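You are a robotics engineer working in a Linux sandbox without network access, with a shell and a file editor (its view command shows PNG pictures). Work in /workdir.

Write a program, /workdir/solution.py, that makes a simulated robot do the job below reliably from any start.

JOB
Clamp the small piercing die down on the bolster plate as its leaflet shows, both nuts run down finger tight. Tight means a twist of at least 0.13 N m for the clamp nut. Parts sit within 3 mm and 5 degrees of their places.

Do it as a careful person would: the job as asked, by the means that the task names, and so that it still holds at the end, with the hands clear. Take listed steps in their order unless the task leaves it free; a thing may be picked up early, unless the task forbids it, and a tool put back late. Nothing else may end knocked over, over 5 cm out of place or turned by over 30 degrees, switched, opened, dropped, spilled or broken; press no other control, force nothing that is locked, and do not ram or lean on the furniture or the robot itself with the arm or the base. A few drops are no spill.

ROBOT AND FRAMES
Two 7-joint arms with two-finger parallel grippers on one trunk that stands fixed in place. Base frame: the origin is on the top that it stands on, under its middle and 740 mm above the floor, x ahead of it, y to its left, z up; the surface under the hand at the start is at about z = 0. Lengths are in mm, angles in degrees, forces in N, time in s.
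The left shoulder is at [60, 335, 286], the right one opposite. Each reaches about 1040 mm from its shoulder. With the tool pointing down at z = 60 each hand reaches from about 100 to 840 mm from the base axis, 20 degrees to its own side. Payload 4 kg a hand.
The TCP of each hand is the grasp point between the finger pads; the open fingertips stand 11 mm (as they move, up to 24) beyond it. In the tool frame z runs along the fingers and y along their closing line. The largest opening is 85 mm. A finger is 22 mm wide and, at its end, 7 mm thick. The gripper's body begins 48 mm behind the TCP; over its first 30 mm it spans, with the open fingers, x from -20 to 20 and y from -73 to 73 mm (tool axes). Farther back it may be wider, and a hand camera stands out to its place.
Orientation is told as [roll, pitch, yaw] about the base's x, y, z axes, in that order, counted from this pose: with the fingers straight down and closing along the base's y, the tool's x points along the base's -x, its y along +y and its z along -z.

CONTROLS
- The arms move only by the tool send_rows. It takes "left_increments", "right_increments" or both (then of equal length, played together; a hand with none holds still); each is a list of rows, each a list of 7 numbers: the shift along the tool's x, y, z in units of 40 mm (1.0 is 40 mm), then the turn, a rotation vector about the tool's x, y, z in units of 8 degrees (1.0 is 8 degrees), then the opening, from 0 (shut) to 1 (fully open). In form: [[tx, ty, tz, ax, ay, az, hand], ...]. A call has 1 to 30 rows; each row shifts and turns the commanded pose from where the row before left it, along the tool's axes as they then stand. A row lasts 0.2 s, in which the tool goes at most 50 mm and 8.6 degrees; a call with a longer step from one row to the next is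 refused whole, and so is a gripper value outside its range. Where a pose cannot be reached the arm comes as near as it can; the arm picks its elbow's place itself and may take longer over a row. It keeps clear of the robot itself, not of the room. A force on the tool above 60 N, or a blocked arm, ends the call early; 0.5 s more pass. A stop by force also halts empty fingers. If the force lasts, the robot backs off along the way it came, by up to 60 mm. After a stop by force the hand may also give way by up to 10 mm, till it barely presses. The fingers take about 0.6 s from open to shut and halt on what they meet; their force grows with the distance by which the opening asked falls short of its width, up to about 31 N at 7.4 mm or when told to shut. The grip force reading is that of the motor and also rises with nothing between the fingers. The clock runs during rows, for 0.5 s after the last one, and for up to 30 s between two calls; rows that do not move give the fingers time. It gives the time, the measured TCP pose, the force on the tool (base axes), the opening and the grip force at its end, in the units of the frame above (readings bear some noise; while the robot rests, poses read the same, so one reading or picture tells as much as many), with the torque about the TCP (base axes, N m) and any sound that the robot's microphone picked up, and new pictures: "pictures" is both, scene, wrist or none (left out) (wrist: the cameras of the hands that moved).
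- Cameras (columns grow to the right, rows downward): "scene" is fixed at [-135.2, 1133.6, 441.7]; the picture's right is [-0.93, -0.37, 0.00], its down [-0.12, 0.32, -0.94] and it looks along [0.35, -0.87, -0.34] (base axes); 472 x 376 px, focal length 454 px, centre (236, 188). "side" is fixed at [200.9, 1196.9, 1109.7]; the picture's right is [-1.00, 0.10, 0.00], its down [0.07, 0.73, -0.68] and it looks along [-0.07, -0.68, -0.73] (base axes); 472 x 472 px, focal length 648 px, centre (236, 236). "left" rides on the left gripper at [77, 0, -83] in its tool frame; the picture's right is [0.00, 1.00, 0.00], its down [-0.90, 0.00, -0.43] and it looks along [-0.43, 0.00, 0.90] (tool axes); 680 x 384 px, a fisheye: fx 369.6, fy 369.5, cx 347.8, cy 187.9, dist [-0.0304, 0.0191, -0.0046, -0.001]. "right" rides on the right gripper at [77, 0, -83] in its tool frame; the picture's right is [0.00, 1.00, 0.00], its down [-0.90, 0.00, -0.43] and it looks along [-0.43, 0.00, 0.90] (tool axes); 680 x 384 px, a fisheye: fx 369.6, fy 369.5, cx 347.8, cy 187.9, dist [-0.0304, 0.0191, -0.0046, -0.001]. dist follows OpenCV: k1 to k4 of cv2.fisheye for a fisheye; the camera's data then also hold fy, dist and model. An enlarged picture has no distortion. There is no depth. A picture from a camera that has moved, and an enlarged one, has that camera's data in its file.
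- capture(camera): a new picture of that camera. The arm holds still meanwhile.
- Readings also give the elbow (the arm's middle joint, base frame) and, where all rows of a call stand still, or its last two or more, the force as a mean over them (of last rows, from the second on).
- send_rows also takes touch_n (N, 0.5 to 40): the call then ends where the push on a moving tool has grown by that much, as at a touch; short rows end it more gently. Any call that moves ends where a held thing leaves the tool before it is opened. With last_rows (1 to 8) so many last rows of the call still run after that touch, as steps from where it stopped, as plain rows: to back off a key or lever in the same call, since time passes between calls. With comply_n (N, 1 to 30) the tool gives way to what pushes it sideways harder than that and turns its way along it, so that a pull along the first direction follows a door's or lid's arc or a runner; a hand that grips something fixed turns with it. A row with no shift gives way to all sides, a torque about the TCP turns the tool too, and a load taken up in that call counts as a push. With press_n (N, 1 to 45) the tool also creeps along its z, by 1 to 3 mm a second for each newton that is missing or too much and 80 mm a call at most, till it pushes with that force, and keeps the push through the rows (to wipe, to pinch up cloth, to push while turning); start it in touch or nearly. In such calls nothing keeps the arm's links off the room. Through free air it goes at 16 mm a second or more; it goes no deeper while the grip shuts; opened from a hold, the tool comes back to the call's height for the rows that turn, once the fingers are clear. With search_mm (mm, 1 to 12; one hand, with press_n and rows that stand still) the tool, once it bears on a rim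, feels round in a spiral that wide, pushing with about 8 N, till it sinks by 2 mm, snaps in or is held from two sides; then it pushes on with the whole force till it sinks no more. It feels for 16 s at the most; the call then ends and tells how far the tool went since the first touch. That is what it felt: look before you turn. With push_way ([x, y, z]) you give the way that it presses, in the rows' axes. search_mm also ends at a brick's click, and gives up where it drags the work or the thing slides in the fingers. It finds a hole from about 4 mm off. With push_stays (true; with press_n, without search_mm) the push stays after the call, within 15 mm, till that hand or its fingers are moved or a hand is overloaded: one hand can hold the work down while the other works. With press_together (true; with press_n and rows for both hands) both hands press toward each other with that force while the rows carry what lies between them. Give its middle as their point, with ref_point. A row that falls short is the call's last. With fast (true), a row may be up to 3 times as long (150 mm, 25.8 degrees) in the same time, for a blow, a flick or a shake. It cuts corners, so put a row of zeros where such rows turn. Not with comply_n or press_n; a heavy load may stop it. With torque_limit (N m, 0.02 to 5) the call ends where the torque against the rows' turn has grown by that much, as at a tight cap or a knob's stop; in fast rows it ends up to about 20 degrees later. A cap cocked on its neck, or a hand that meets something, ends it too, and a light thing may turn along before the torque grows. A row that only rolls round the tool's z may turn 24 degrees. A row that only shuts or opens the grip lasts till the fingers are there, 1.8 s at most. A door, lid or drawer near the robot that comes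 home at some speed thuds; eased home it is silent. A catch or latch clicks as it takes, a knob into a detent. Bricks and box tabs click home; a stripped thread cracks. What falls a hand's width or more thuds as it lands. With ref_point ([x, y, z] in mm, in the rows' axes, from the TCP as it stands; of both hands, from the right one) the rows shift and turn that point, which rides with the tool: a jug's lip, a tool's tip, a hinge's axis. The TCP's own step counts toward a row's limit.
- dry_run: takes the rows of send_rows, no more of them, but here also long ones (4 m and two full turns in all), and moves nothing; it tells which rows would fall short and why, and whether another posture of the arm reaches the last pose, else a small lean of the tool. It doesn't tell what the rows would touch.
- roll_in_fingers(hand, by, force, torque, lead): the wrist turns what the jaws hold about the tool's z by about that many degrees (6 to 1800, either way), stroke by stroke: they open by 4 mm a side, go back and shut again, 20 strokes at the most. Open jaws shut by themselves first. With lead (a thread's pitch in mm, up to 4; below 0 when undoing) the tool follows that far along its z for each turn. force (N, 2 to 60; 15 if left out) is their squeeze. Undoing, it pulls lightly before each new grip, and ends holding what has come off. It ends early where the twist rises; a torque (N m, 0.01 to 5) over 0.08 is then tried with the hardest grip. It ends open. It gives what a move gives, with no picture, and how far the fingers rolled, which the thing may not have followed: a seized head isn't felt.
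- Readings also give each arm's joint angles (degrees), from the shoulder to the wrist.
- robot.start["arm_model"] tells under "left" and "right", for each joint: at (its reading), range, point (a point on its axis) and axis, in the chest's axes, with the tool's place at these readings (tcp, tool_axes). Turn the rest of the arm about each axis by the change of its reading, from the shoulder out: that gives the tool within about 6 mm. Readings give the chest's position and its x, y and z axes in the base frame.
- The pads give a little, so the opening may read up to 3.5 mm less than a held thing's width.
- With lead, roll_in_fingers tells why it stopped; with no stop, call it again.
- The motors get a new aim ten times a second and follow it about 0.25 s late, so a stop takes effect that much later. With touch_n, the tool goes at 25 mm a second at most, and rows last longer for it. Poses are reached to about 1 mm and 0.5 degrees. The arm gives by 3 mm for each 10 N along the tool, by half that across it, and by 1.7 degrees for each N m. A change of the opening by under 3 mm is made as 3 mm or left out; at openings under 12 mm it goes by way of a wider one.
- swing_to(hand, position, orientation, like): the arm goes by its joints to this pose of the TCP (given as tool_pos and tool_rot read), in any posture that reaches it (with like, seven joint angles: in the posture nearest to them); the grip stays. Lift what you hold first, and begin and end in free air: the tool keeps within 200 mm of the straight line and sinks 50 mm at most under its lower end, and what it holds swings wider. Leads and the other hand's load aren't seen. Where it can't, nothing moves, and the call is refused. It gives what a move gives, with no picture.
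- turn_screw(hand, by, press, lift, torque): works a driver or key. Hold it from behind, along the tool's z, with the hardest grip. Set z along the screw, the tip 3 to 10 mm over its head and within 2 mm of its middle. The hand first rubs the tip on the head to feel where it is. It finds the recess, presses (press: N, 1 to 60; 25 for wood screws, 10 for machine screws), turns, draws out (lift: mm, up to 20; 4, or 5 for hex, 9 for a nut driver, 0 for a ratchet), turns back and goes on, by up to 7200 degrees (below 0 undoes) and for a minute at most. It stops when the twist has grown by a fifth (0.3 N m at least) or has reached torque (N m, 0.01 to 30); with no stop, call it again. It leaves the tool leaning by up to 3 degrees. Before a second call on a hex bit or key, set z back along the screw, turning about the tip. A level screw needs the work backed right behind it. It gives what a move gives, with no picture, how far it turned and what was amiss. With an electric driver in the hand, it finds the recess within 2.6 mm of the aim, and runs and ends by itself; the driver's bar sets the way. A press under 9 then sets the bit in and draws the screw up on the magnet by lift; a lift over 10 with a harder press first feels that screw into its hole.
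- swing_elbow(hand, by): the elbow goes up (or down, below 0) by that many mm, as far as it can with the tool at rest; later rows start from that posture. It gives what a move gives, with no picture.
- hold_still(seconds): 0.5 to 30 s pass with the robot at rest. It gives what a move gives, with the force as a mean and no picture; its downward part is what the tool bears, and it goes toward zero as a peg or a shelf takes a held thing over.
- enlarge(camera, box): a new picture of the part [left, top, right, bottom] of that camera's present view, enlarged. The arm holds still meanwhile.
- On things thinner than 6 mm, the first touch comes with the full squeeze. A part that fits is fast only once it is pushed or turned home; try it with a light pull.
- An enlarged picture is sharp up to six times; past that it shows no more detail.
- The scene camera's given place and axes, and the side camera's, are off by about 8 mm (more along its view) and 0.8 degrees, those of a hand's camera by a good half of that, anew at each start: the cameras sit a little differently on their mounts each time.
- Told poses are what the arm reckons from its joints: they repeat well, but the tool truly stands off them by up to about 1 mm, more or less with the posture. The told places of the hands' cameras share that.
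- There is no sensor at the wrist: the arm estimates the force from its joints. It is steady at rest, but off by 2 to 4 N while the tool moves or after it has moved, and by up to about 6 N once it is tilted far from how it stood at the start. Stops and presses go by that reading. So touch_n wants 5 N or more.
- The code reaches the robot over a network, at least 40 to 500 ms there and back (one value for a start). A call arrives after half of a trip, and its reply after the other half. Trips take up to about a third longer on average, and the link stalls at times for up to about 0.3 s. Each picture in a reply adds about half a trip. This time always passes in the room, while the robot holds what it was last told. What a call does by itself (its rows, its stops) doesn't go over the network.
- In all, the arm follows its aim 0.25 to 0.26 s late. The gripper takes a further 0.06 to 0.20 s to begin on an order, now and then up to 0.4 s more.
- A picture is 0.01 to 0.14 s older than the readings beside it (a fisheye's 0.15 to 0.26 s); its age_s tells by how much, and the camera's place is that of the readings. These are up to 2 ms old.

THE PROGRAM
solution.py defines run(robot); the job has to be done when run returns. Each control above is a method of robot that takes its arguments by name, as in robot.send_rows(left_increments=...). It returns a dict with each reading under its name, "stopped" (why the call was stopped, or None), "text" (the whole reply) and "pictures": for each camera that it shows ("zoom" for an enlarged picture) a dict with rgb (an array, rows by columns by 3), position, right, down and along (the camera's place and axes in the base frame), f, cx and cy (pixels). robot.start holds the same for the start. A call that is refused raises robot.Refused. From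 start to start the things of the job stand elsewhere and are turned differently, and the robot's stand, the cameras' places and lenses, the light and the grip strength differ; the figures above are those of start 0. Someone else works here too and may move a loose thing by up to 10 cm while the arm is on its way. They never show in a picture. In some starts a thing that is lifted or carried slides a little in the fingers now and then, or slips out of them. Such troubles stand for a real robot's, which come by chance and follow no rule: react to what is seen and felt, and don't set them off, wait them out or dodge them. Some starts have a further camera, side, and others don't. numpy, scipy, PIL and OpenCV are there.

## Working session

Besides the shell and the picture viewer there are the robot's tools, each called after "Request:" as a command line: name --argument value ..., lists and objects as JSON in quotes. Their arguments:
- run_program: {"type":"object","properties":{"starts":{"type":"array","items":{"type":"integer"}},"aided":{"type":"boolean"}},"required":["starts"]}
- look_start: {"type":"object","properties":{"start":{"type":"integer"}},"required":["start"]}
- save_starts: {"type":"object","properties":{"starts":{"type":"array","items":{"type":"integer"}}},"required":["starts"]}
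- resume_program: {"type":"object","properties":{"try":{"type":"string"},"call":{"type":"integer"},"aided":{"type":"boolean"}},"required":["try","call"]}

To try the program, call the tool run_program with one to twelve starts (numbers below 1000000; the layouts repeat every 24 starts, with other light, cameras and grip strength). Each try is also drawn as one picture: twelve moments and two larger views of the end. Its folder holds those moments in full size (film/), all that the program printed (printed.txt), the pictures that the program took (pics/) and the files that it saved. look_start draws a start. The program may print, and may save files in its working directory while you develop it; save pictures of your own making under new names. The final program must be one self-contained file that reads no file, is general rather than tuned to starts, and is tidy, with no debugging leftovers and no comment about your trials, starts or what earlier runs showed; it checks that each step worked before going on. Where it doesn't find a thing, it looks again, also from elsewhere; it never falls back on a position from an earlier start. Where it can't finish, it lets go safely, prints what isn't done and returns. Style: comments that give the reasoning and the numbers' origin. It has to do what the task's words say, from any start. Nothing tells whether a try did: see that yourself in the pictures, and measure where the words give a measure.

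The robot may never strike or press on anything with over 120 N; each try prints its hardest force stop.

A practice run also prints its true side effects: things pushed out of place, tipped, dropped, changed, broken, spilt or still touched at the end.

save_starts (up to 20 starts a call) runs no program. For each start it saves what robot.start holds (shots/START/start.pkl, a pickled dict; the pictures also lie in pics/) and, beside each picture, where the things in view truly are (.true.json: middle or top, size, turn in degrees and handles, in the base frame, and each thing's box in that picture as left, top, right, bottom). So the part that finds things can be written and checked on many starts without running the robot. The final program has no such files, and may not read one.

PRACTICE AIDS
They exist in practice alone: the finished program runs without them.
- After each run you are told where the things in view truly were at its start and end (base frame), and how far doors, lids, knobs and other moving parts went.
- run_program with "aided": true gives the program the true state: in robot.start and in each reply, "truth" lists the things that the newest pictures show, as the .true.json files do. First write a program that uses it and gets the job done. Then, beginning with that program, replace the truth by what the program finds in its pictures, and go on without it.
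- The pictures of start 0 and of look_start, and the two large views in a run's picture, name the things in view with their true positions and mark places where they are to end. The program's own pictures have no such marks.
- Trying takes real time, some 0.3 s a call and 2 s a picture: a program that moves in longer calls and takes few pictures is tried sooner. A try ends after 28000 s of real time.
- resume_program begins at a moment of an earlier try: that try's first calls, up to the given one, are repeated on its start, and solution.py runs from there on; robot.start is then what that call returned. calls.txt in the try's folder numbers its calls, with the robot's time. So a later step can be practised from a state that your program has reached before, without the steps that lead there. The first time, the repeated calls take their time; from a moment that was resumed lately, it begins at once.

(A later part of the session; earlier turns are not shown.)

```bash
cd /workdir && wc -l src/* && cat dev/build.sh && cat dev/notes.py
```

```text
  135 src/a_geometry.py
  129 src/b_shapes.py
  229 src/c_vision.py
  210 src/d_arm.py
  151 src/e_bench.py
  169 src/f_plan.py
  417 src/g_job.py
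 1440 total
#!/bin/bash
# dev build: with notes.  'final' strips the note() lines.
cd /workdir
if [ "$1" == final ]; then cat src/[a-z]_*.py | grep -v '^ *note(' > solution.py; else cat src/[a-z]_*.py dev/notes.py "$@" > solution.py; fi


def note(*words):
    np.set_printoptions(suppress=True, linewidth=200)
    print(*[np.round(w, 2) if isinstance(w, (float, np.ndarray)) else w for w in words])


def six(m):
    return np.r_[m[:3, 3], turn_vector(m)]


def truth(job, shape):
    reply = job.robot.capture(camera=job.planner.active.name)
    return [{k: v for k, v in t.items() if k not in ('name', 'box', 'size')} for t in reply.get('truth', []) if shape.name == t['name']]
```

```bash
cd /workdir && cat src/a_geometry.py src/b_shapes.py
```

```text
"""Clamp the piercing die on the bolster plate, in the order of the leaflet.

Everything is found with the hand cameras by fitting the known outlines of the
parts to edges in the pictures.  Lengths are in mm, angles in degrees, forces
in N; a pose is a 4 x 4 matrix, in the base frame unless said otherwise.
"""
import itertools

import cv2
import numpy as np
from scipy.spatial.transform import Rotation

inv, norm = np.linalg.inv, np.linalg.norm


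class Trouble(Exception):
    """A step has not worked; the message says what was seen or felt."""


# ---------------------------------------------------------------- geometry

def pose(position=(0, 0, 0), rotation=np.eye(3)):
    matrix = np.eye(4)
    matrix[:3, :3], matrix[:3, 3] = rotation, position
    return matrix


def turn(vector):
    return Rotation.from_rotvec(vector, degrees=True).as_matrix()


def turn_vector(rotation):
    return Rotation.from_matrix(rotation[:3, :3]).as_rotvec(degrees=True)


def flat(x=0.0, y=0.0, z=0.0, yaw=0.0):
    return pose((x, y, z), turn([0, 0, yaw]))


def nudge(six):
    """A small change of pose: three shifts and a rotation vector."""
    return pose(six[:3], turn(six[3:6]))


def raised(matrix, height):
    return flat(z=height) @ matrix


def apply(matrix, points):
    return np.asarray(points, float) @ matrix[:3, :3].T + matrix[:3, 3]


def yaw_of(matrix):
    return np.degrees(np.arctan2(matrix[1, 0], matrix[0, 0]))


def tilt_of(matrix):
    """Angle between the z axis of a pose and the vertical."""
    return np.degrees(np.arccos(min(1.0, abs(matrix[2, 2]))))


def apart(first, second):
    """Distance between two poses as seen from above."""
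    return norm(first[:2, 3] - second[:2, 3])


def wrap(angle, period=360.0):
    return (angle + period / 2) % period - period / 2


# Outlines are arrays of rows [x, y, z, tx, ty, tz]: points with their tangents.

def line(start, end, spacing=2.0):
    start, end = np.array(start, float), np.array(end, float)
    length = norm(end - start)
    count = max(1, round(length / spacing))
    points = start + np.outer((np.arange(count) + 0.5) / count, end - start)
    return np.c_[points, np.tile((end - start) / length, (count, 1))]


def arc(x, y, z, radius, first=0.0, last=360.0, spacing=1.2):
    count = round(np.radians(last - first) * radius / spacing)
    angle = np.radians(first + (last - first) * (np.arange(count) + 0.5) / count)
    cos, sin, zero = np.cos(angle), np.sin(angle), np.zeros(count)
    return np.c_[x + radius * cos, y + radius * sin, z + zero, -sin, cos, zero]


def polygon(corners, z, spacing=2.0):
    return np.vstack([line((*a, z), (*b, z), spacing)
                      for a, b in zip(corners, np.roll(corners, -1, axis=0))])


def oblong(half_x, half_y, cut=0.0):
    """Corners of a rectangle, anticlockwise, with its corners cut off if asked."""
    if not cut:
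        return np.array([(half_x, half_y), (-half_x, half_y), (-half_x, -half_y), (half_x, -half_y)])
    half = [(half_x, half_y - cut), (half_x - cut, half_y), (cut - half_x, half_y), (-half_x, half_y - cut)]
    return np.vstack([half, -np.array(half)])


def regular(radius, sides=16):
    angle = np.radians(np.arange(sides) * 360.0 / sides)
    return radius * np.c_[np.cos(angle), np.sin(angle)]


def prism(corners, bottom, top, at=(0, 0)):
    """A convex upright solid as rows [nx, ny, nz, d]; inside, n . p <= d."""
    corners = np.asarray(corners, float) + at
    side = np.roll(corners, -1, axis=0) - corners
    normals = side[:, ::-1] * [1, -1] / norm(side, axis=1)[:, None]
    walls = np.c_[normals, np.zeros(len(corners)), (normals * corners).sum(axis=1)]
    return np.vstack([walls, [0, 0, 1, top], [0, 0, -1, -bottom]])


def moved_solids(matrix, solids):
    moved = []
    for solid in solids:
        normals = solid[:, :3] @ matrix[:3, :3].T
        moved.append(np.c_[normals, solid[:, 3] + normals @ matrix[:3, 3]])
    return moved


def hidden(points, eye, solids, margin):
    """Which points an eye cannot see for the solids, each grown by the margin."""
    blocked = np.zeros(len(points), bool)
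    for solid in solids:
        room = solid[:, 3] + margin - points @ solid[:, :3].T
        rate = (eye - points) @ solid[:, :3].T
        share = room / np.where(abs(rate) < 1e-9, 1e-9, rate)
        enters = np.where(rate <= -1e-9, share, 0).max(axis=1)
        leaves = np.where(rate > -1e-9, share, 1).min(axis=1)
        blocked |= enters < leaves
    return blocked


# ---------------------------------------------------------------- the things

class Shape:
    """A thing in its own frame: origin under its middle, x along it, z up.

    edges   the outlines that show in a picture; those at the height `level` are searched for
    posts   upright cylinders (x, y, radius, bottom, top), whose outline depends on the eye
    solids  convex bodies that hide what lies behind them
    size    length, width and height
    period  the turn after which it looks the same (0: round)
    hue     the colour of its top, and `paint`, some points that have that colour
    grips   (direction of closing, width there) for each way to take it
    tip     height of the fingertips over its foot in a grip
    """

    def __init__(self, name, size, period, level, edges, solids, paint, hue="grey",
                 posts=(), grips=(), tip=0.0):
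        self.name, self.size, self.period, self.level = name, np.array(size, float), period, level
        self.edges, self.solids, self.posts = np.vstack(edges), solids, posts
        self.hue, self.paint, self.grips, self.tip = hue, paint[:, :3], grips, tip
        self.radius = norm(self.size[:2]) / 2 if period else self.size[0] / 2
        self.height = self.size[2]
        self.middle = np.array([0, 0, self.height / 2])
        self.box = np.array([[self.middle - self.size / 2, self.middle + self.size / 2]])

    def outline(self, eye):
        """The edges that an eye at this point of the thing's frame can see."""
        edges = [self.edges]
        for x, y, radius, bottom, top in self.posts:
            away = eye[:2] - (x, y)
            spread = np.arccos(min(1.0, radius / norm(away)))
            for angle in np.arctan2(away[1], away[0]) + np.array([spread, -spread]):
                foot = (x + radius * np.cos(angle), y + radius * np.sin(angle))
                edges.append(line((*foot, bottom), (*foot, top)))
        edges = np.vstack(edges)
        return edges[~hidden(edges[:, :3], eye, self.solids, -0.7)]

    def spheres(self, place):
        """Its top edges as spheres of no size, for keeping the hand clear of it."""
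        points = apply(place, self.edges[self.edges[:, 2] > self.level - 2][::2, :3])
        return np.c_[points, np.zeros(len(points))]


# All sizes are those of the real parts.  Their edges are chamfered by about half
# a millimetre, so the outlines of top faces lie that much inside the full size.
SIGNS = [(a, b) for a in (1, -1) for b in (1, -1)]
PLATE_TOP, DOWEL_TOP, STUD_TOP = 24.0, 62.0, 101.0
DOWEL_X, DOWEL_Y, STUD_X, RING_X = 36.0, 20.0, 82.0, 140.0
PITCH = 1.75                           # M12 studs

BOLSTER = Shape(
    "bolster plate", (340, 120, PLATE_TOP), 180, PLATE_TOP,
    edges=[polygon(oblong(169.3, 26.15) + (0, side * 33.15), PLATE_TOP, 4.0) for side in (1, -1)]
    + [arc(a * RING_X, 0, PLATE_TOP, radius, 90 * b - 62, 90 * b + 62, 2.5)
       for a, b in SIGNS for radius in (20.4, 23.55)]
    + [arc(a * DOWEL_X, b * DOWEL_Y, DOWEL_TOP, 2.3) for a, b in SIGNS]
    + [arc(a * STUD_X, 0, STUD_TOP, 4.95) for a in (1, -1)],
    solids=[prism(regular(4), PLATE_TOP, DOWEL_TOP - 3, (a * DOWEL_X, b * DOWEL_Y)) for a, b in SIGNS]
    + [prism(regular(6), PLATE_TOP, STUD_TOP - 1, (a * STUD_X, 0)) for a in (1, -1)],
    paint=polygon(oblong(100, 45), PLATE_TOP, 20),
    posts=[(a * DOWEL_X, b * DOWEL_Y, 3.95, PLATE_TOP + 4, DOWEL_TOP - 6) for a, b in SIGNS]
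    + [(a * STUD_X, 0, 5.9, PLATE_TOP + 4, STUD_TOP - 3) for a in (1, -1)])

RISER = Shape(
    "riser block", (68, 22, 26), 180, 26,
    edges=[polygon(oblong(33.5, 10.5), 26)] + [arc(x, 0, 26, 4.95) for x in (20, -20)],
    solids=[prism(oblong(34, 11), 0, 26)], paint=polygon(oblong(30, 7.5), 26, 5),
    grips=[(90, 22), (270, 22), (0, 68), (180, 68)], tip=4)

DIE = Shape(
    "piercing die", (124, 56, 29), 180, 12,
    edges=[polygon(oblong(61.7, 27.6, 3), 12), polygon(oblong(26.5, 24.5, 2), 29), arc(0, 0, 29, 8.2)]
    + [arc(a * DOWEL_X, b * DOWEL_Y, 12, 4.8) for a, b in SIGNS]
    + [arc(a * 18, b * 16, 29, 3.85) for a, b in SIGNS],
    solids=[prism(oblong(62, 28), 0, 12), prism(oblong(27, 25), 0, 29)],
    hue="yellow", paint=np.vstack([arc(x, 0, 12, 8, spacing=4) for x in (50, -50)]),
    grips=[(90, 50), (270, 50), (0, 54), (180, 54)], tip=14)      # by the block, over the shoe

HEEL = Shape(
    "heel block", (36, 36, 38), 0, 37,
    edges=[arc(0, 0, 37, 17.9), arc(0, 0, 1, 17.9)],
    solids=[prism(regular(18, 24), 0, 37)], posts=[(0, 0, 17.95, 3, 35)],
    hue="red", paint=arc(0, 0, 38, 12, spacing=4),
    grips=[(angle, 36) for angle in range(0, 360, 15)], tip=10)

STRAP = Shape(
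    "hairpin strap", (110, 34, 12), 360, 12,                      # its bend is at +x
    edges=[edge for z, radius in ((12, 16.4), (12, 7.6), (0.5, 17), (0.5, 7))
           for edge in (arc(38, 0, z, radius, -90, 90, 2.0), line((-54.6, radius, z), (38, radius, z)),
                        line((-54.6, -radius, z), (38, -radius, z)))]
    + [line((-54.6, side * 7.6, 12), (-54.6, side * 16.4, 12), 1.0) for side in (1, -1)],
    solids=[prism(oblong(49, 5), -1, 12, (-6, y)) for y in (12, -12)]
    + [prism(regular(5, 8), -1, 12, at) for at in arc(38, 0, 0, 12, -90, 90, 4)[:, :2]],
    paint=polygon(oblong(45, 12), 12, 10),
    grips=[(90, 34), (270, 34)], tip=1.5)

WASHER = Shape(
    "clamp washer", (32, 32, 6), 0, 6,
    edges=[arc(0, 0, 5.8, 15.7), arc(0, 0, 5.8, 6.85, spacing=0.8)],
    solids=[prism(regular(16, 24), 0, 6)], paint=arc(0, 0, 6, 11, spacing=4),
    grips=[(angle, 32) for angle in range(0, 360, 15)], tip=1)

NUT = Shape(
    "clamp nut", (22, 19, 18), 60, 18,                            # a corner is at +x
    edges=[polygon(regular(radius, 6), z, 1.2) for z, radius in ((18, 10.1), (16.7, 11.1), (1.2, 11.1))]
    + [arc(0, 0, z, radius, spacing=0.8) for z, radius in ((18, 7.35), (16.6, 6.4))]
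    + [line((*corner, 1.2), (*corner, 16.7), 1.2) for corner in regular(11.1, 6)],
    solids=[prism(regular(10.97, 6), 0, 16.6)], hue="yellow", paint=arc(0, 0, 18, 8.3, spacing=3),
    # Across the flats, or somewhat askew where there is no room for that.
    grips=[(angle, 21.94 * np.cos(np.radians(wrap(angle, 60)))) for angle in range(0, 360, 10) if angle % 60],
    tip=3)

# Each washer lies on a rib of this rest, so that fingers can reach below it.
REST = Shape(
    "washer rest", (100, 40, 12), 180, 12,
    edges=[polygon(oblong(7, 20) + (x, 0), 12, 1.0) for x in (27, -27)],
    solids=[prism(oblong(7, 20), 0, 12, (x, 0)) for x in (27, -27)], paint=arc(0, 0, 4, 8))
REST_FLOOR, RIB_SPACING = 4.0, 54.0

# The sheet of the job next door overhangs its stand at the height of the hand's knuckles.
BLANK = Shape(
    "trial blank", (185, 120, 41), 180, 41,
    edges=[polygon(oblong(92.5, 60), 41, 4.0)], solids=[prism(oblong(92.5, 60), 0, 41)],
    paint=polygon(oblong(70, 40), 41, 20))

# The leaflet is a board that leans back from its foot.
LEAFLET_WIDTH, LEAFLET_DEPTH, LEAFLET_HEIGHT = 420.0, 193.0, 265.0
```

```bash
cd /workdir && cat src/c_vision.py
```

```text
# ---------------------------------------------------------------- seeing

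# Brightness, red against green and yellow against blue.  The bench is green and the
# steel is not, so the second finds edges where both are equally bright.
OPPONENTS = np.array([[0.58, 1.75, 0.5], [0.58, -1.75, 0.5], [0.58, 0.0, -1.0]], np.float32)


class Shot:
    """An enlarged picture (a plain pinhole view) and where the hand stood for it."""

    def __init__(self, picture, tool, mount, fingers):
        self.rgb = picture["rgb"].astype(np.float32)
        # The lens blurs light, not pixel values: only in linear light is an edge where it is steepest.
        self.light = cv2.GaussianBlur((self.rgb / 255) ** 2.2, (0, 0), 1.0) @ OPPONENTS
        self.focal = picture["f"]
        self.centre = np.array([picture["cx"], picture["cy"]]) - 0.5    # counted from pixel middles
        self.tool, self.mount = tool, mount
        self.screens = moved_solids(tool, fingers)      # whatever is known to block the view

    @property
    def camera(self):
        return self.tool @ self.mount

    def pixels(self, seen):
        """Pixels of points given in the camera's frame."""
        return self.centre + self.focal * seen[..., :2] / np.maximum(seen[..., 2:], 1.0)

    def inside(self, pixels, border):
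        return ((pixels > border) & (pixels < np.array(self.rgb.shape[1::-1]) - 1 - border)).all(axis=-1)

    def grain(self, point):
        """Millimetres to a pixel at a point."""
        return max(apply(inv(self.camera), point)[2], 60.0) / self.focal

    def plan_view(self, level, low, high, step):
        """The picture laid out on a level plane (rows along y), and where that is valid."""
        x, y = np.meshgrid(np.arange(low[0], high[0], step), np.arange(low[1], high[1], step))
        points = np.dstack([x, y, np.full(x.shape, level)])
        pixels = self.pixels(apply(inv(self.camera), points)).astype(np.float32)
        blur = max(0.6, 0.45 * step / self.grain(points[len(x) // 2, x.shape[1] // 2]))
        view = cv2.remap(cv2.GaussianBlur(self.rgb, (0, 0), blur), pixels, None, cv2.INTER_LINEAR)
        some = points[::4, ::4]
        free = ~hidden(some.reshape(-1, 3), self.camera[:3, 3], self.screens, 1.5).reshape(some.shape[:2])
        free = np.kron(free, np.ones((4, 4), bool))[:len(x), :x.shape[1]]
        return view, free & self.inside(pixels, 2) & (norm(points - self.camera[:3, 3], axis=2) < 620)

    def hues(self, points):
        """The colour at each point that is in view: "red", "yellow" or "grey"."""
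        pixels = self.pixels(apply(inv(self.camera), points))
        pixels = pixels[self.inside(pixels, 0) & ~hidden(points, self.camera[:3, 3], self.screens, 0)]
        red, green, blue = np.log(self.rgb[tuple(np.round(pixels[:, ::-1]).astype(int).T)] + 6).T
        # Red paint has over twice as much red as green, brass and yellow paint about twice
        # as much red as blue; no colour cast comes near half of that.
        return np.where(red - green > 0.55, "red", np.where(red - blue > 0.33, "yellow", "grey"))

    def edges_across(self, pixels, normals, reach):
        """Along each normal: the offset in pixels of the best edge within reach, and its strength."""
        offsets = np.arange(-reach - 1, reach + 1.01, 0.5)
        tangents = normals[:, ::-1] * [1, -1]
        across = pixels[:, None] + normals[:, None] * offsets[:, None]
        profile = np.mean([cv2.remap(self.light, (across + k * tangents[:, None]).astype(np.float32),
                                     None, cv2.INTER_CUBIC) for k in (-2, 0, 2)], axis=0)
        slope = norm(profile[:, 2:] - profile[:, :-2], axis=2)
        before, middle, after = slope[:, :-2], slope[:, 1:-1], slope[:, 2:]
        # Steps are weighed against the brightness, so that edges in shadow count too.
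        peaks = middle * ((middle > before) & (middle >= after)) / (abs(profile[:, 2:-2, 0]) + 0.01) ** 0.75
        offsets = offsets[2:-2]
        best = np.arange(len(peaks)), np.argmax(peaks * np.exp(-(offsets / reach) ** 2), axis=1)
        bend = np.minimum(before[best] - 2 * middle[best] + after[best], -1e-9)
        return offsets[best[1]] + np.clip(0.25 * (before[best] - after[best]) / bend, -0.5, 0.5), peaks[best]


def edge_field(view, valid):
    """Edge directions as doubled angles: unit length at clear edges of either sign, else short.

    Steel shows dark or bright as the glare falls, so only directions can be relied on.
    """
    image = np.log(view + 12) @ OPPONENTS
    dx, dy = (cv2.Sobel(image, cv2.CV_32F, *order) / 8 for order in ((1, 0), (0, 1)))
    field = np.dstack([(dx * dx - dy * dy).sum(axis=2), 2 * (dx * dy).sum(axis=2)])
    power = norm(field, axis=2)
    valid = cv2.erode(valid.astype(np.uint8), np.ones((3, 3))) > 0
    floor = max(6 * np.median(power[valid]), 4e-4) if valid.any() else 1.0     # well over the grain
    return (field * (valid / (power + floor))[..., None]).astype(np.float32)


def search(shot, shape, low, high, step, floor=0.0, count=4):
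    """The best places of an upright shape with its middle between two corners: [(score, pose)]."""
    pad = int(shape.radius / step) + 3
    low, high = np.array(low, float), np.array(high, float)
    field = edge_field(*shot.plan_view(floor + shape.level, low - pad * step, high + pad * step, step))
    edges = shape.edges[abs(shape.edges[:, 2] - shape.level) < 0.5]
    # Each turn tried moves the far end by at most two grid steps from the one before.
    turns = np.linspace(0, shape.period, int(np.radians(shape.period) * shape.radius / (2 * step)) + 1, False)
    score = np.full(np.array(field.shape[:2]) - 2 * pad, -1.0, np.float32)
    yaws, found = np.zeros_like(score), []
    for yaw in turns:
        points, tangents = apply(flat(yaw=yaw), edges[:, :3]), apply(flat(yaw=yaw), edges[:, 3:])
        doubled = 2 * np.arctan2(tangents[:, 0], -tangents[:, 1])
        template = np.zeros((2 * pad + 1, 2 * pad + 1, 2), np.float32)
        cells = np.round(points[:, :2] / step).astype(int) + pad
        np.add.at(template, (cells[:, 1], cells[:, 0]), np.c_[np.cos(doubled), np.sin(doubled)] / len(edges))
        match = cv2.matchTemplate(field, template, cv2.TM_CCORR)
        yaws[match > score] = yaw
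        score = np.maximum(score, match)
    for _ in range(count):
        row, column = np.unravel_index(np.argmax(score), score.shape)
        found.append((float(score[row, column]), flat(*(low + step * np.array([column, row])), floor,
                                                      yaws[row, column])))
        cv2.circle(score, (int(column), int(row)), int(0.45 * shape.size[1] / step) + 1, -1.0, -1)
    return found


def align(shots, shape, arrange, spread, reaches):
    """Fit a shape's outline to the edges in some shots.

    arrange(x, shot) gives the poses of thing and camera for the unknowns x, which start
    at zero and are expected within `spread`.  Edges are sought within each of the
    `reaches` (mm) in turn.  Returns x and the share of the outline that found an edge.
    """
    spread = np.array(spread, float)
    x = np.zeros(len(spread))

    def project(x, shot, points):
        thing, camera = arrange(x, shot)
        return shot.pixels(apply(inv(camera) @ thing, points))

    for reach in reaches:
        slopes, misses, scales, tried = [], [], [], 0
        for shot in shots:
            thing, camera = arrange(x, shot)
            edges = shape.outline(apply(inv(thing), camera[:3, 3]))
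            grain = shot.grain(apply(thing, shape.middle))
            span = float(np.ceil(max(2.0, reach / grain)))
            edges = edges[shot.inside(project(x, shot, edges[:, :3]), span + 4)
                          & ~hidden(apply(thing, edges[:, :3]), camera[:3, 3], shot.screens, 0.6)]
            if not len(edges):
                continue
            pixels = project(x, shot, edges[:, :3])
            normals = (project(x, shot, edges[:, :3] + 0.1 * edges[:, 3:]) - pixels)[:, ::-1] * [1, -1]
            normals /= norm(normals, axis=1)[:, None] + 1e-9
            offset, strength = shot.edges_across(pixels, normals, span)
            clear = strength > 0.03
            slope = [((project(x + 0.01 * unit, shot, edges[:, :3]) - pixels) * normals).sum(axis=1) * 100
                     for unit in np.eye(len(x))]
            # An edge is good to half a pixel or half its chamfer, whichever is more.
            noise = max(0.5, 0.25 / grain)
            slopes.append(np.transpose(slope)[clear] / noise)
            misses.append(offset[clear] / noise)
            scales.append(np.full(clear.sum(), max(1.0, span / noise / 3)))
            tried += len(edges)
        if tried < 12:
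            return x, 0.0
        slopes, misses, scales = np.vstack(slopes), np.concatenate(misses), np.concatenate(scales)
        change = np.zeros(len(x))
        for _ in range(6):
            # Outliers fade out, and neighbours err alike, so about eight points count as one.
            weight = 1 / (1 + ((misses - slopes @ change) / scales) ** 2) ** 2 / (8 * scales ** 2)
            change = np.linalg.solve(slopes.T * weight @ slopes + np.diag(spread ** -2.0),
                                     slopes.T * weight @ misses - x / spread ** 2)
        x = x + change
    return x, float((abs(misses - slopes @ change) < 1.8).sum() / tried)


def refine(shots, shape, guess, spread, reaches=(3, 2, 1.2, 0.8)):
    """The pose of a thing near a guess, and the share of its outline that was seen there."""
    middle = pose(shape.middle)
    x, share = align(shots, shape, lambda x, shot: (guess @ middle @ nudge(x) @ inv(middle), shot.camera),
                     spread, reaches)
    return guess @ middle @ nudge(x) @ inv(middle), share


ON_TABLE = (3, 3, 0.01, 0.01, 0.01, 4)      # spread of a pose that is known to stand level
ANYHOW = (4, 4, 6, 8, 8, 4)                 # and of one that may have fallen on something


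def best_fit(shots, shape, guess, spread=ON_TABLE, reaches=(3, 2, 1.2, 0.8)):
    """Like refine.  A strap's top can be as dull as the bench, and the search then takes its
    lower edges for its upper ones; so it is also tried a little aside, and end for end."""
    guesses = [guess]
    if shape is STRAP:
        guesses = [guess @ flat(x, y, 0, yaw) for yaw in (0, 180)
                   for x, y in ((0, 0), (0, 8), (0, -8), (8, 0), (-8, 0))]
    return max((refine(shots, shape, guess, spread, reaches) for guess in guesses), key=lambda fit: fit[1])


def right_colour(shot, shape, place):
    """Whether a thing there has the shape's colour, and a coloured one ends where it should."""
    own = shot.hues(apply(place, shape.paint))
    if not len(own) or (own == shape.hue).mean() < 0.6:
        return False
    around = shot.hues(apply(place, arc(0, 0, shape.level, 1.6 * shape.radius + 6, spacing=6)[:, :3]))
    return shape.hue == "grey" or (around == shape.hue).sum() < 0.4 * len(around)


def find_leaflet(shots):
    """The middle of the leaflet's foot, x pointing behind it: a white strip that ends at dark bench."""
    step, pad = 3.0, np.array([24, 90])
    low, high = np.array([400.0, 0.0]), np.array([620.0, 420.0])
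    views = [shot.plan_view(2.0, low - pad * step, high + pad * step, step) for shot in shots]
    white = sum(valid * np.clip(np.log(view.min(axis=2) / 60 + 0.01), 0, 0.8) for view, valid in views)
    white = (white / np.maximum(sum(valid for _, valid in views), 1)).astype(np.float32)
    grid = np.dstack(np.meshgrid(*(step * np.arange(-n, n + 1) for n in pad), 0))
    best = (-np.inf, None)
    for yaw in np.arange(-14, 14.1, 1.0):
        x, y, _ = np.moveaxis(abs(apply(flat(yaw=-yaw), grid) * [1, 1, 0] + [100, 0, 0]), 2, 0)
        behind, before, within = abs(x - 106) < 5, abs(x - 94) < 5, y < LEAFLET_WIDTH / 2
        template = (behind & within) * 1.0 - (before & within) - (behind & ~within & (y < 250))
        _, score, _, cell = cv2.minMaxLoc(cv2.matchTemplate(
            white, (template / (behind & within).sum()).astype(np.float32), cv2.TM_CCORR))
        best = max(best, (score, flat(*(low + step * np.array(cell)), 0, yaw)), key=lambda pair: pair[0])
    return best


def calibrate(shots, guess):
    """The camera's place on the hand and the bolster's pose, from views of it at several yaws.

    An error of the mount turns with the hand, an error of the bolster's pose does not.
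    Returns both and the share of the outline that fits them.
    """
    finds = [search(shot, BOLSTER, guess[:2, 3] - 24, guess[:2, 3] + 24, 2.0, count=1)[0][1] for shot in shots]
    yaw = yaw_of(guess) + np.median([wrap(yaw_of(find) - yaw_of(guess), 180) for find in finds])
    guess = flat(*np.mean(finds, axis=0)[:2, 3], 0, yaw)
    spread = (4, 4, 4, 0.6, 0.6, 0.6) + (3, 3, 0.3, 0.1, 0.1, 1.5)      # the bench top is at z = 0
    x, share = align(shots, BOLSTER, lambda x, shot: (guess @ nudge(x[6:]), shot.tool @ CAMERA @ nudge(x[:6])),
                     spread, (9, 7, 5, 4, 3, 2, 1.2, 0.8))
    return CAMERA @ nudge(x[:6]), guess @ nudge(x[6:]), share
```

```bash
cd /workdir && cat src/d_arm.py src/e_bench.py
```

```text
# ---------------------------------------------------------------- the arms

DOWN = np.diag([-1.0, 1.0, -1.0])      # tool axes at roll, pitch and yaw zero
# The hand camera in the tool frame as the robot tells it; its true place on
# the mount is measured at each start.
CAMERA = pose((77.0, 0.0, -83.8), turn([0, -25.48, 0]) @ turn([0, 0, 90]))
SHOULDER = {"left": np.array([60.0, 330.0, 286.0]), "right": np.array([60.0, -330.0, 286.0])}
UPPER_ARM, FOREARM, HAND = 420.8, 314.4, 309.5   # from robot.start["arm_model"]
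LINK_RADIUS = 48.0
# Shoulder to wrist: 244 mm with the elbow at its stop, 735 mm stretched.
WRIST_RANGE = (256.0, 724.0)
FULL_OPENING = 85.0
TOUCH = 8.0                            # N; the force reading wanders by up to 6 N on the move


def tip_reach(opening):
    """How far the fingertips stand beyond the TCP: they ride on links 57 mm long."""
    def along(width):
        return np.sqrt(57.15 ** 2 - (width / 2 - 5.0) ** 2)
    return 11.3 + along(opening) - along(FULL_OPENING)


def hand_boxes(opening):
    """The hand as boxes [low corner, high corner] in the tool frame; the first six are the fingers."""
    pad, tip = opening / 2, tip_reach(opening)
    finger = [[(-11, pad, tip - 40), (11, pad + 7.5, tip)],
              [(-11, pad, tip - 40), (11, pad + 14, tip - 6)],
              [(-18, pad, tip - 60), (18, pad + 33, tip - 38)]]
    other = [[(low[0], -high[1], low[2]), (high[0], -low[1], high[2])] for low, high in finger]
    links = max(pad + 33, pad / 2 + 52)
    body = [[(-20, -links, tip - 78), (20, links, tip - 56)],
            [(-20, -70, -104), (20, 70, tip - 76)],
            [(-39, -39, -HAND), (39, 39, -98)],       # palm and wrist
            [(38, -16, -135), (101, 16, -84)],        # camera on its stalk
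            [(38, -51, -178), (81, 51, -137)],        # the arm's own camera housing
            [(-56, -16, -130), (-30, 16, -84)]]       # plug housing
    return np.array(finger + other + body, float)


def box_solid(box):
    return np.c_[np.vstack([np.eye(3), -np.eye(3)]), np.r_[box[1], -box[0]]]


def box_gap(boxes, spheres):
    """Least distance between boxes and spheres [x, y, z, radius] given in the same frame."""
    if not len(spheres):
        return np.inf
    centres = spheres[None, :, :3]
    outside = np.maximum(np.maximum(boxes[:, :1] - centres, centres - boxes[:, 1:]), 0)
    return (norm(outside, axis=2) - spheres[:, 3]).min()


def rod(start, end, radius):
    """A rod as a row of spheres."""
    count = int(norm(np.subtract(end, start)) / (0.6 * radius)) + 2
    return np.linspace([*start, radius], [*end, radius], count)


def rod_gap(start, end, spheres):
    """Least distance between the axis of a rod and spheres."""
    span = end - start
    share = np.clip((spheres[:, :3] - start) @ span / (span @ span), 0, 1)
    return (norm(start + np.outer(share, span) - spheres[:, :3], axis=1) - spheres[:, 3]).min()


def tool_pose(position, yaw, lean=(0, 0, 0)):
    """The tool pointing down, turned by the yaw and then leant by a level rotation vector."""
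    return pose(position, turn(lean) @ turn([0, 0, yaw]) @ DOWN)


def yaw_and_lean(tool):
    axis = np.cross([0, 0, -1.0], tool[:3, 2])
    lean = axis / max(norm(axis), 1e-9) * tilt_of(tool)
    return yaw_of(turn(-lean) @ tool[:3, :3] @ DOWN), lean


class Arm:
    """One arm.  Rows are steps from the commanded pose, which is therefore kept in `aim`."""

    def __init__(self, robot, name):
        self.robot, self.name, self.shoulder = robot, name, SHOULDER[name]
        self.reply = robot.start
        self.aim = self.tool
        self.opening = FULL_OPENING      # as asked; 0 while gripping
        self.mount = CAMERA
        self.load = None                 # (shape, its pose in the tool frame)

    def reading(self, key):
        return np.array(self.reply[f"{self.name}_{key}"], float)

    @property
    def tool(self):
        rotation = Rotation.from_euler("xyz", self.reading("tool_rot"), degrees=True).as_matrix()
        return pose(self.reading("tool_pos"), rotation @ DOWN)

    @property
    def width(self):
        return float(self.reading("width"))

    def posture(self, tool):
        """Elbow, wrist and strain (0 = easy) with the elbow up, or None if out of reach."""
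        wrist = tool[:3, 3] - HAND * tool[:3, 2]
        span = wrist - self.shoulder
        distance = norm(span)
        if not WRIST_RANGE[0] <= distance <= WRIST_RANGE[1] or norm(span[:2]) < 120:
            return None
        hinge = np.array([-span[1], span[0], 0]) / norm(span[:2])
        lift = np.arccos((UPPER_ARM ** 2 + distance ** 2 - FOREARM ** 2) / (2 * UPPER_ARM * distance))
        elbow = self.shoulder + turn(-np.degrees(lift) * hinge) @ span * UPPER_ARM / distance
        forearm = (wrist - elbow) / FOREARM
        bend_axis = np.cross(forearm, tool[:3, 2])
        bend = np.degrees(np.arctan2(norm(bend_axis), forearm @ tool[:3, 2]))
        roll = np.degrees(np.arctan2(abs(bend_axis @ tool[:3, 0]), -bend_axis @ tool[:3, 1]))
        # Joints 6 and 7 end at 117 and 175 degrees, and a straight wrist is singular.
        if not 15 <= bend <= 110 or roll > 165 or bend_axis @ hinge <= 0:
            return None
        strain = max(0, 290 - distance, distance - 680) / 40 + max(0, roll - 110) / 50
        return elbow, wrist, strain

    def wound_yaw(self, tool):
        """Yaw counted so that going from one to another never crosses the stop of joint 7,
        which is met where the camera faces the arm's own base."""
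        span = tool[:3, 3] - HAND * tool[:3, 2] - self.shoulder
        middle = np.degrees(np.arctan2(span[1], span[0])) - 180
        return middle + wrap(yaw_and_lean(tool)[0] - middle)

    def steps(self, start, end, stride=36.0):
        """Poses from start (left out) to end, each within one row of the one before."""
        first, last = self.wound_yaw(start), self.wound_yaw(end)
        if norm(turn_vector(inv(start) @ end)) < 25 and norm(end[:3, 3] - start[:3, 3]) < 60:
            last = first + wrap(last - first)
        lean, last_lean = yaw_and_lean(start)[1], yaw_and_lean(end)[1]
        shift = end[:3, 3] - start[:3, 3]
        count = int(max(norm(shift) / stride, np.hypot(last - first, norm(last_lean - lean)) / 7.5)) + 1
        return [tool_pose(start[:3, 3] + k * shift, first + k * (last - first), lean + k * (last_lean - lean))
                for k in np.arange(1, count + 1) / count]

    def rows(self, path):
        rows = []
        for before, after in zip([self.aim] + path, path):
            step = inv(before) @ after
            rows.append([*map(float, np.r_[step[:3, 3] / 40, turn_vector(step) / 8]),
                         min(1.0, self.opening / FULL_OPENING)])
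        return {f"{self.name}_increments": rows}

    def take(self, reply):
        """Note a reply after which the commanded pose is not known."""
        self.reply = reply
        self.aim = self.tool

    def play(self, path, **options):
        """Send the poses as rows; returns why the arm stopped, or None."""
        for first in range(0, len(path), 30):
            part = path[first:first + 30]
            self.take(self.robot.send_rows(**self.rows(part), **options))
            error = inv(self.tool) @ part[-1]
            if self.reply["stopped"] or norm(error[:3, 3]) > 10:
                return self.reply["stopped"] or "the arm fell short"
            # In free air most of what is missing is sag, which the next move should make up for;
            # the rest is friction in the joints, which turns with the way they go.
            self.aim = part[-1] if options else self.tool @ nudge(0.3 * np.r_[error[:3, 3], turn_vector(error)])
        return None

    def move(self, goal, stride=36.0, **options):
        return self.play(self.steps(self.aim, goal, stride) + [goal], **options)

    def home_in(self, goal):
        """Small moves till the measured pose is the goal, to the joints' play of 0.3 mm."""
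        for _ in range(4):
            error = inv(self.tool) @ goal
            if norm(error[:3, 3]) < 0.3 and norm(turn_vector(error)) < 0.2:
                return
            self.move(goal)

    def lower(self, goal, force=TOUCH, **options):
        """Go to a pose by feel; returns why the arm stopped before it, or None."""
        return self.move(goal, stride=5.0, touch_n=force, **options)

    def can_follow(self, path):
        """The robot's own word on a path: it knows its joints and its body."""
        some = [path[k] for k in np.unique(np.linspace(0, len(path) - 1, 30).astype(int))]
        return not self.robot.dry_run(**self.rows(some)).get(f"{self.name} hand would fall short")

    def set_opening(self, opening):
        self.opening = float(np.clip(opening, 0, FULL_OPENING))
        self.play([self.aim] * 3)

    def fingers(self):
        """The fingers as solids in the tool frame."""
        return [box_solid(box) for box in hand_boxes(self.width)[:6]]

    def look(self, point=None, radius=None):
        """An enlarged picture round a point, or of all that the fingers leave free."""
        box = [70.0, 0.0, 625.0, 270.0]
        if point is not None:
            lens = self.robot.start["pictures"][self.name]
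            seen = apply(inv(self.tool @ self.mount), point)
            angle = np.arctan2(norm(seen[:2]), seen[2])          # the fisheye is nearly equidistant
            middle = [lens["cx"], lens["cy"]] + lens["f"] * angle * seen[:2] / max(norm(seen[:2]), 1e-9)
            half = lens["f"] * np.arctan2(radius, norm(seen))
            size = np.array(lens["rgb"].shape[1::-1])
            middle = np.clip(middle, 20, size - 20)
            box = [*map(float, np.r_[np.maximum(middle - half, 0), np.minimum(middle + half, size)])]
        picture = self.robot.enlarge(camera=self.name, box=box)["pictures"]["zoom"]
        # The camera's axes are told more finely than the tool's angles.
        axes = np.array([picture["right"], picture["down"], picture["along"]]).T @ CAMERA[:3, :3].T
        tool = pose(self.reading("tool_pos"), Rotation.from_matrix(axes).as_matrix())
        return Shot(picture, tool, self.mount, self.fingers())


# ---------------------------------------------------------------- the bench

# Where parts may lie: the bench top, short of the wall and of the next job.
BENCH_LOW, BENCH_HIGH = np.array([-100.0, -360.0]), np.array([720.0, 780.0])
WALL_BEHIND = 385.0                    # from the middle of the bolster, which is bolted to the bench
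# The robot's camera pole (foot, bracket, leaning tube) and the columns of its arms.
ROBOT_BODY = np.vstack(
    [np.c_[arc(0, 0, 40, 50, spacing=5)[:, :3], np.full(63, 3.0)], rod((0, 0, 40), (0, 0, 80), 36),
     rod((-5, 0, 100), (-180, 0, 800), 22)]
    + [rod((-120, y, 90), (65, y, 90), 11) for y in (-25, -8, 8, 25)]
    + [rod((*shoulder[:2], 0), (*shoulder[:2], 300), 49) for shoulder in SHOULDER.values()])
PARTS = {DIE: 1, WASHER: 2, HEEL: 2, RISER: 2, STRAP: 2, NUT: 2}
# Heights in the finished stack.
RISER_TOP = PLATE_TOP + RISER.height
SHOE_TOP = RISER_TOP + DIE.level
STRAP_TOP = SHOE_TOP + STRAP.height
WASHER_TOP = STRAP_TOP + WASHER.height
# Grid of the search in a wide view, and the least score that a true find has there.
WIDE_SEARCH = {RISER: (1.5, 0.6), DIE: (2.0, 0.45), HEEL: (1.5, 0.55), STRAP: (2.0, 0.5),
               WASHER: (1.5, 0.65), NUT: (1.0, 0.55), BOLSTER: (3.0, 0.3), BLANK: (3.0, 0.5)}


def sightings(shots, shape, floor=0.0, low=BENCH_LOW, high=BENCH_HIGH):
    """Where a shape shows in wide views, the best supported place first: [(support, pose)]."""
    step, least = WIDE_SEARCH[shape]
    finds = []
    for shot in shots:
        first, last = np.maximum(shot.tool[:2, 3] - 330, low), np.minimum(shot.tool[:2, 3] + 330, high)
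        if (last > first + 20).all():
            finds += [(score, place) for score, place in search(shot, shape, first, last, step, floor, 8)
                      if score > least and right_colour(shot, shape, place)]
    finds.sort(key=lambda find: -find[0])
    places = []
    for score, place in finds:
        if all(apart(place, other) > max(16, 0.8 * shape.size[1]) for _, other in places):
            # A print or a reflection does not lie at the same spot in a second view.
            again = [other_score for other_score, other in finds if apart(place, other) < 12]
            places.append((score + 0.3 * sum(again[1:2]), place))
    return sorted(places, key=lambda find: -find[0])


class Thing:
    """A shape at a pose."""

    def __init__(self, shape, place):
        self.shape, self.place = shape, place
        self.checked = False             # seen from close by

    def covers(self, point, margin=0.0):
        return (abs(apply(inv(self.place), point)[:2]) < self.shape.size[:2] / 2 + margin).all()

    def seen_at(self, place):
        """Take a new pose; of those that look alike, the one nearest to the old pose."""
        change = yaw_of(inv(self.place) @ place)
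        self.place = place @ flat(yaw=(wrap(change, self.shape.period) if self.shape.period else 0) - change)


class Bench:
    """What is known to stand where."""

    def __init__(self):
        self.bolster = None              # a Thing
        self.leaflet = None              # the pose of its foot
        self.others = []                 # Things that are no part of the job
        self.loose, self.mounted = [], []
        self.mirages = []                # Things of wide views that were not there on a close look

    def tall(self):
        """Spheres for all that rises above the carrying height."""
        spheres = [ROBOT_BODY]
        if self.bolster:
            spheres.append([[self.bolster.place[0, 3] + WALL_BEHIND + 1e5, 0, 0, 1e5]])
        if self.leaflet is not None:
            # Its face and its two sides; the radius of 8 mm is the doubt about its place.
            half, rods = LEAFLET_WIDTH / 2, []
            for x, _, z in np.linspace(0, [LEAFLET_DEPTH, 0, LEAFLET_HEIGHT], 25):
                rods += [line((x, -half, z), (x, half, z), 12)]
                rods += [line((x, y, -1), (x, y, z + 6), 12) for y in (half, -half)]
            points = apply(self.leaflet, np.vstack(rods)[:, :3])
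            spheres.append(np.c_[points, np.full(len(points), 8.0)])
        return np.vstack(spheres)

    def spheres(self, without=None):
        """Spheres for everything but one thing."""
        things = [self.bolster] + self.others + self.loose + self.mounted
        posts = [rod(*apply(self.bolster.place, [(x, y, bottom), (x, y, top + 3 - radius)]), radius)
                 for x, y, radius, bottom, top in BOLSTER.posts]
        return np.vstack([self.tall()] + posts
                         + [thing.shape.spheres(thing.place) for thing in things if thing is not without])

    def ground(self, point):
        """Height of the broad surface at a point."""
        if self.bolster.covers(point):
            return PLATE_TOP
        return REST_FLOOR if self.on_rest(point) else 0.0

    def on_rest(self, point):
        return any(thing.shape is REST and thing.covers(point) for thing in self.others)

    def taken(self, place):
        """Whether something that is known to be there fills the place of a pose."""
        point = place[:3, 3]
        x, y, _ = apply(inv(self.leaflet), point)
        return (x > 0 and abs(y) < LEAFLET_WIDTH / 2) or any(
            thing.shape is not REST and thing.covers(point)
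            and point[2] < thing.place[2, 3] + thing.shape.level - 3
            for thing in [self.bolster] + self.others + self.loose + self.mounted)

    def screens(self, without=None):
        """The solids of the bolster and what is on it."""
        return [solid for thing in [self.bolster] + self.mounted if thing is not without
                for solid in moved_solids(thing.place, thing.shape.solids)]

    def missing(self):
        """The parts that are neither mounted nor known to lie somewhere, one entry for each."""
        return [shape for shape, count in PARTS.items()
                for _ in range(count - sum(thing.shape is shape for thing in self.loose + self.mounted))]

    def candidates(self, shots, shape, floors):
        """(Support, Thing) for whatever looks like the shape in wide views, lying at one of these heights."""
        corners = apply(self.bolster.place, [(170 * a, 60 * b, 0) for a, b in SIGNS])[:, :2]
        found = []
        for floor in floors:
            within = (corners.min(axis=0), corners.max(axis=0)) if floor >= PLATE_TOP else ()
            places = [find for find in sightings(shots, shape, floor, *within) if not self.taken(find[1])]
            for support, place in places[:5]:
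                place, share = best_fit(shots, shape, place)
                if all(other.shape is not shape or apart(place, other.place) > 12 for other in self.mirages):
                    found.append((support + share, Thing(shape, place)))
        return found

    def take_stock(self, shots, least):
        """Add the missing parts that wide views show with at least that much support."""
        for shape in dict.fromkeys(self.missing()):
            # Parts lie on the bench and washers on their rest; one that has fallen may lie on the bolster.
            for floors in ([0, REST.height] if shape is WASHER else [0], [PLATE_TOP, SHOE_TOP, STRAP_TOP]):
                found = self.candidates(shots, shape, floors) if shape in self.missing() else []
                for support, thing in sorted(found, key=lambda find: -find[0]):
                    if support > least and shape in self.missing() and not any(
                            other.shape is shape and apart(thing.place, other.place) < 0.8 * shape.size[1]
                            for other in self.loose + self.mounted):
                        self.loose.append(thing)
                        note('stock', shape.name, support, thing.place[:3, 3], float(yaw_of(thing.place)))
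        # The rest shows little of itself, but it lies under the two washers.
        washers = [thing.place[:3, 3] for thing in self.loose if thing.shape is WASHER and not thing.checked]
        if len(washers) == 2 and abs(norm(washers[1] - washers[0]) - RIB_SPACING) < 5:
            along = washers[1] - washers[0]
            self.others = [thing for thing in self.others if thing.shape is not REST] + [
                Thing(REST, flat(*np.mean(washers, axis=0)[:2], 0, np.degrees(np.arctan2(along[1], along[0]))))]
```

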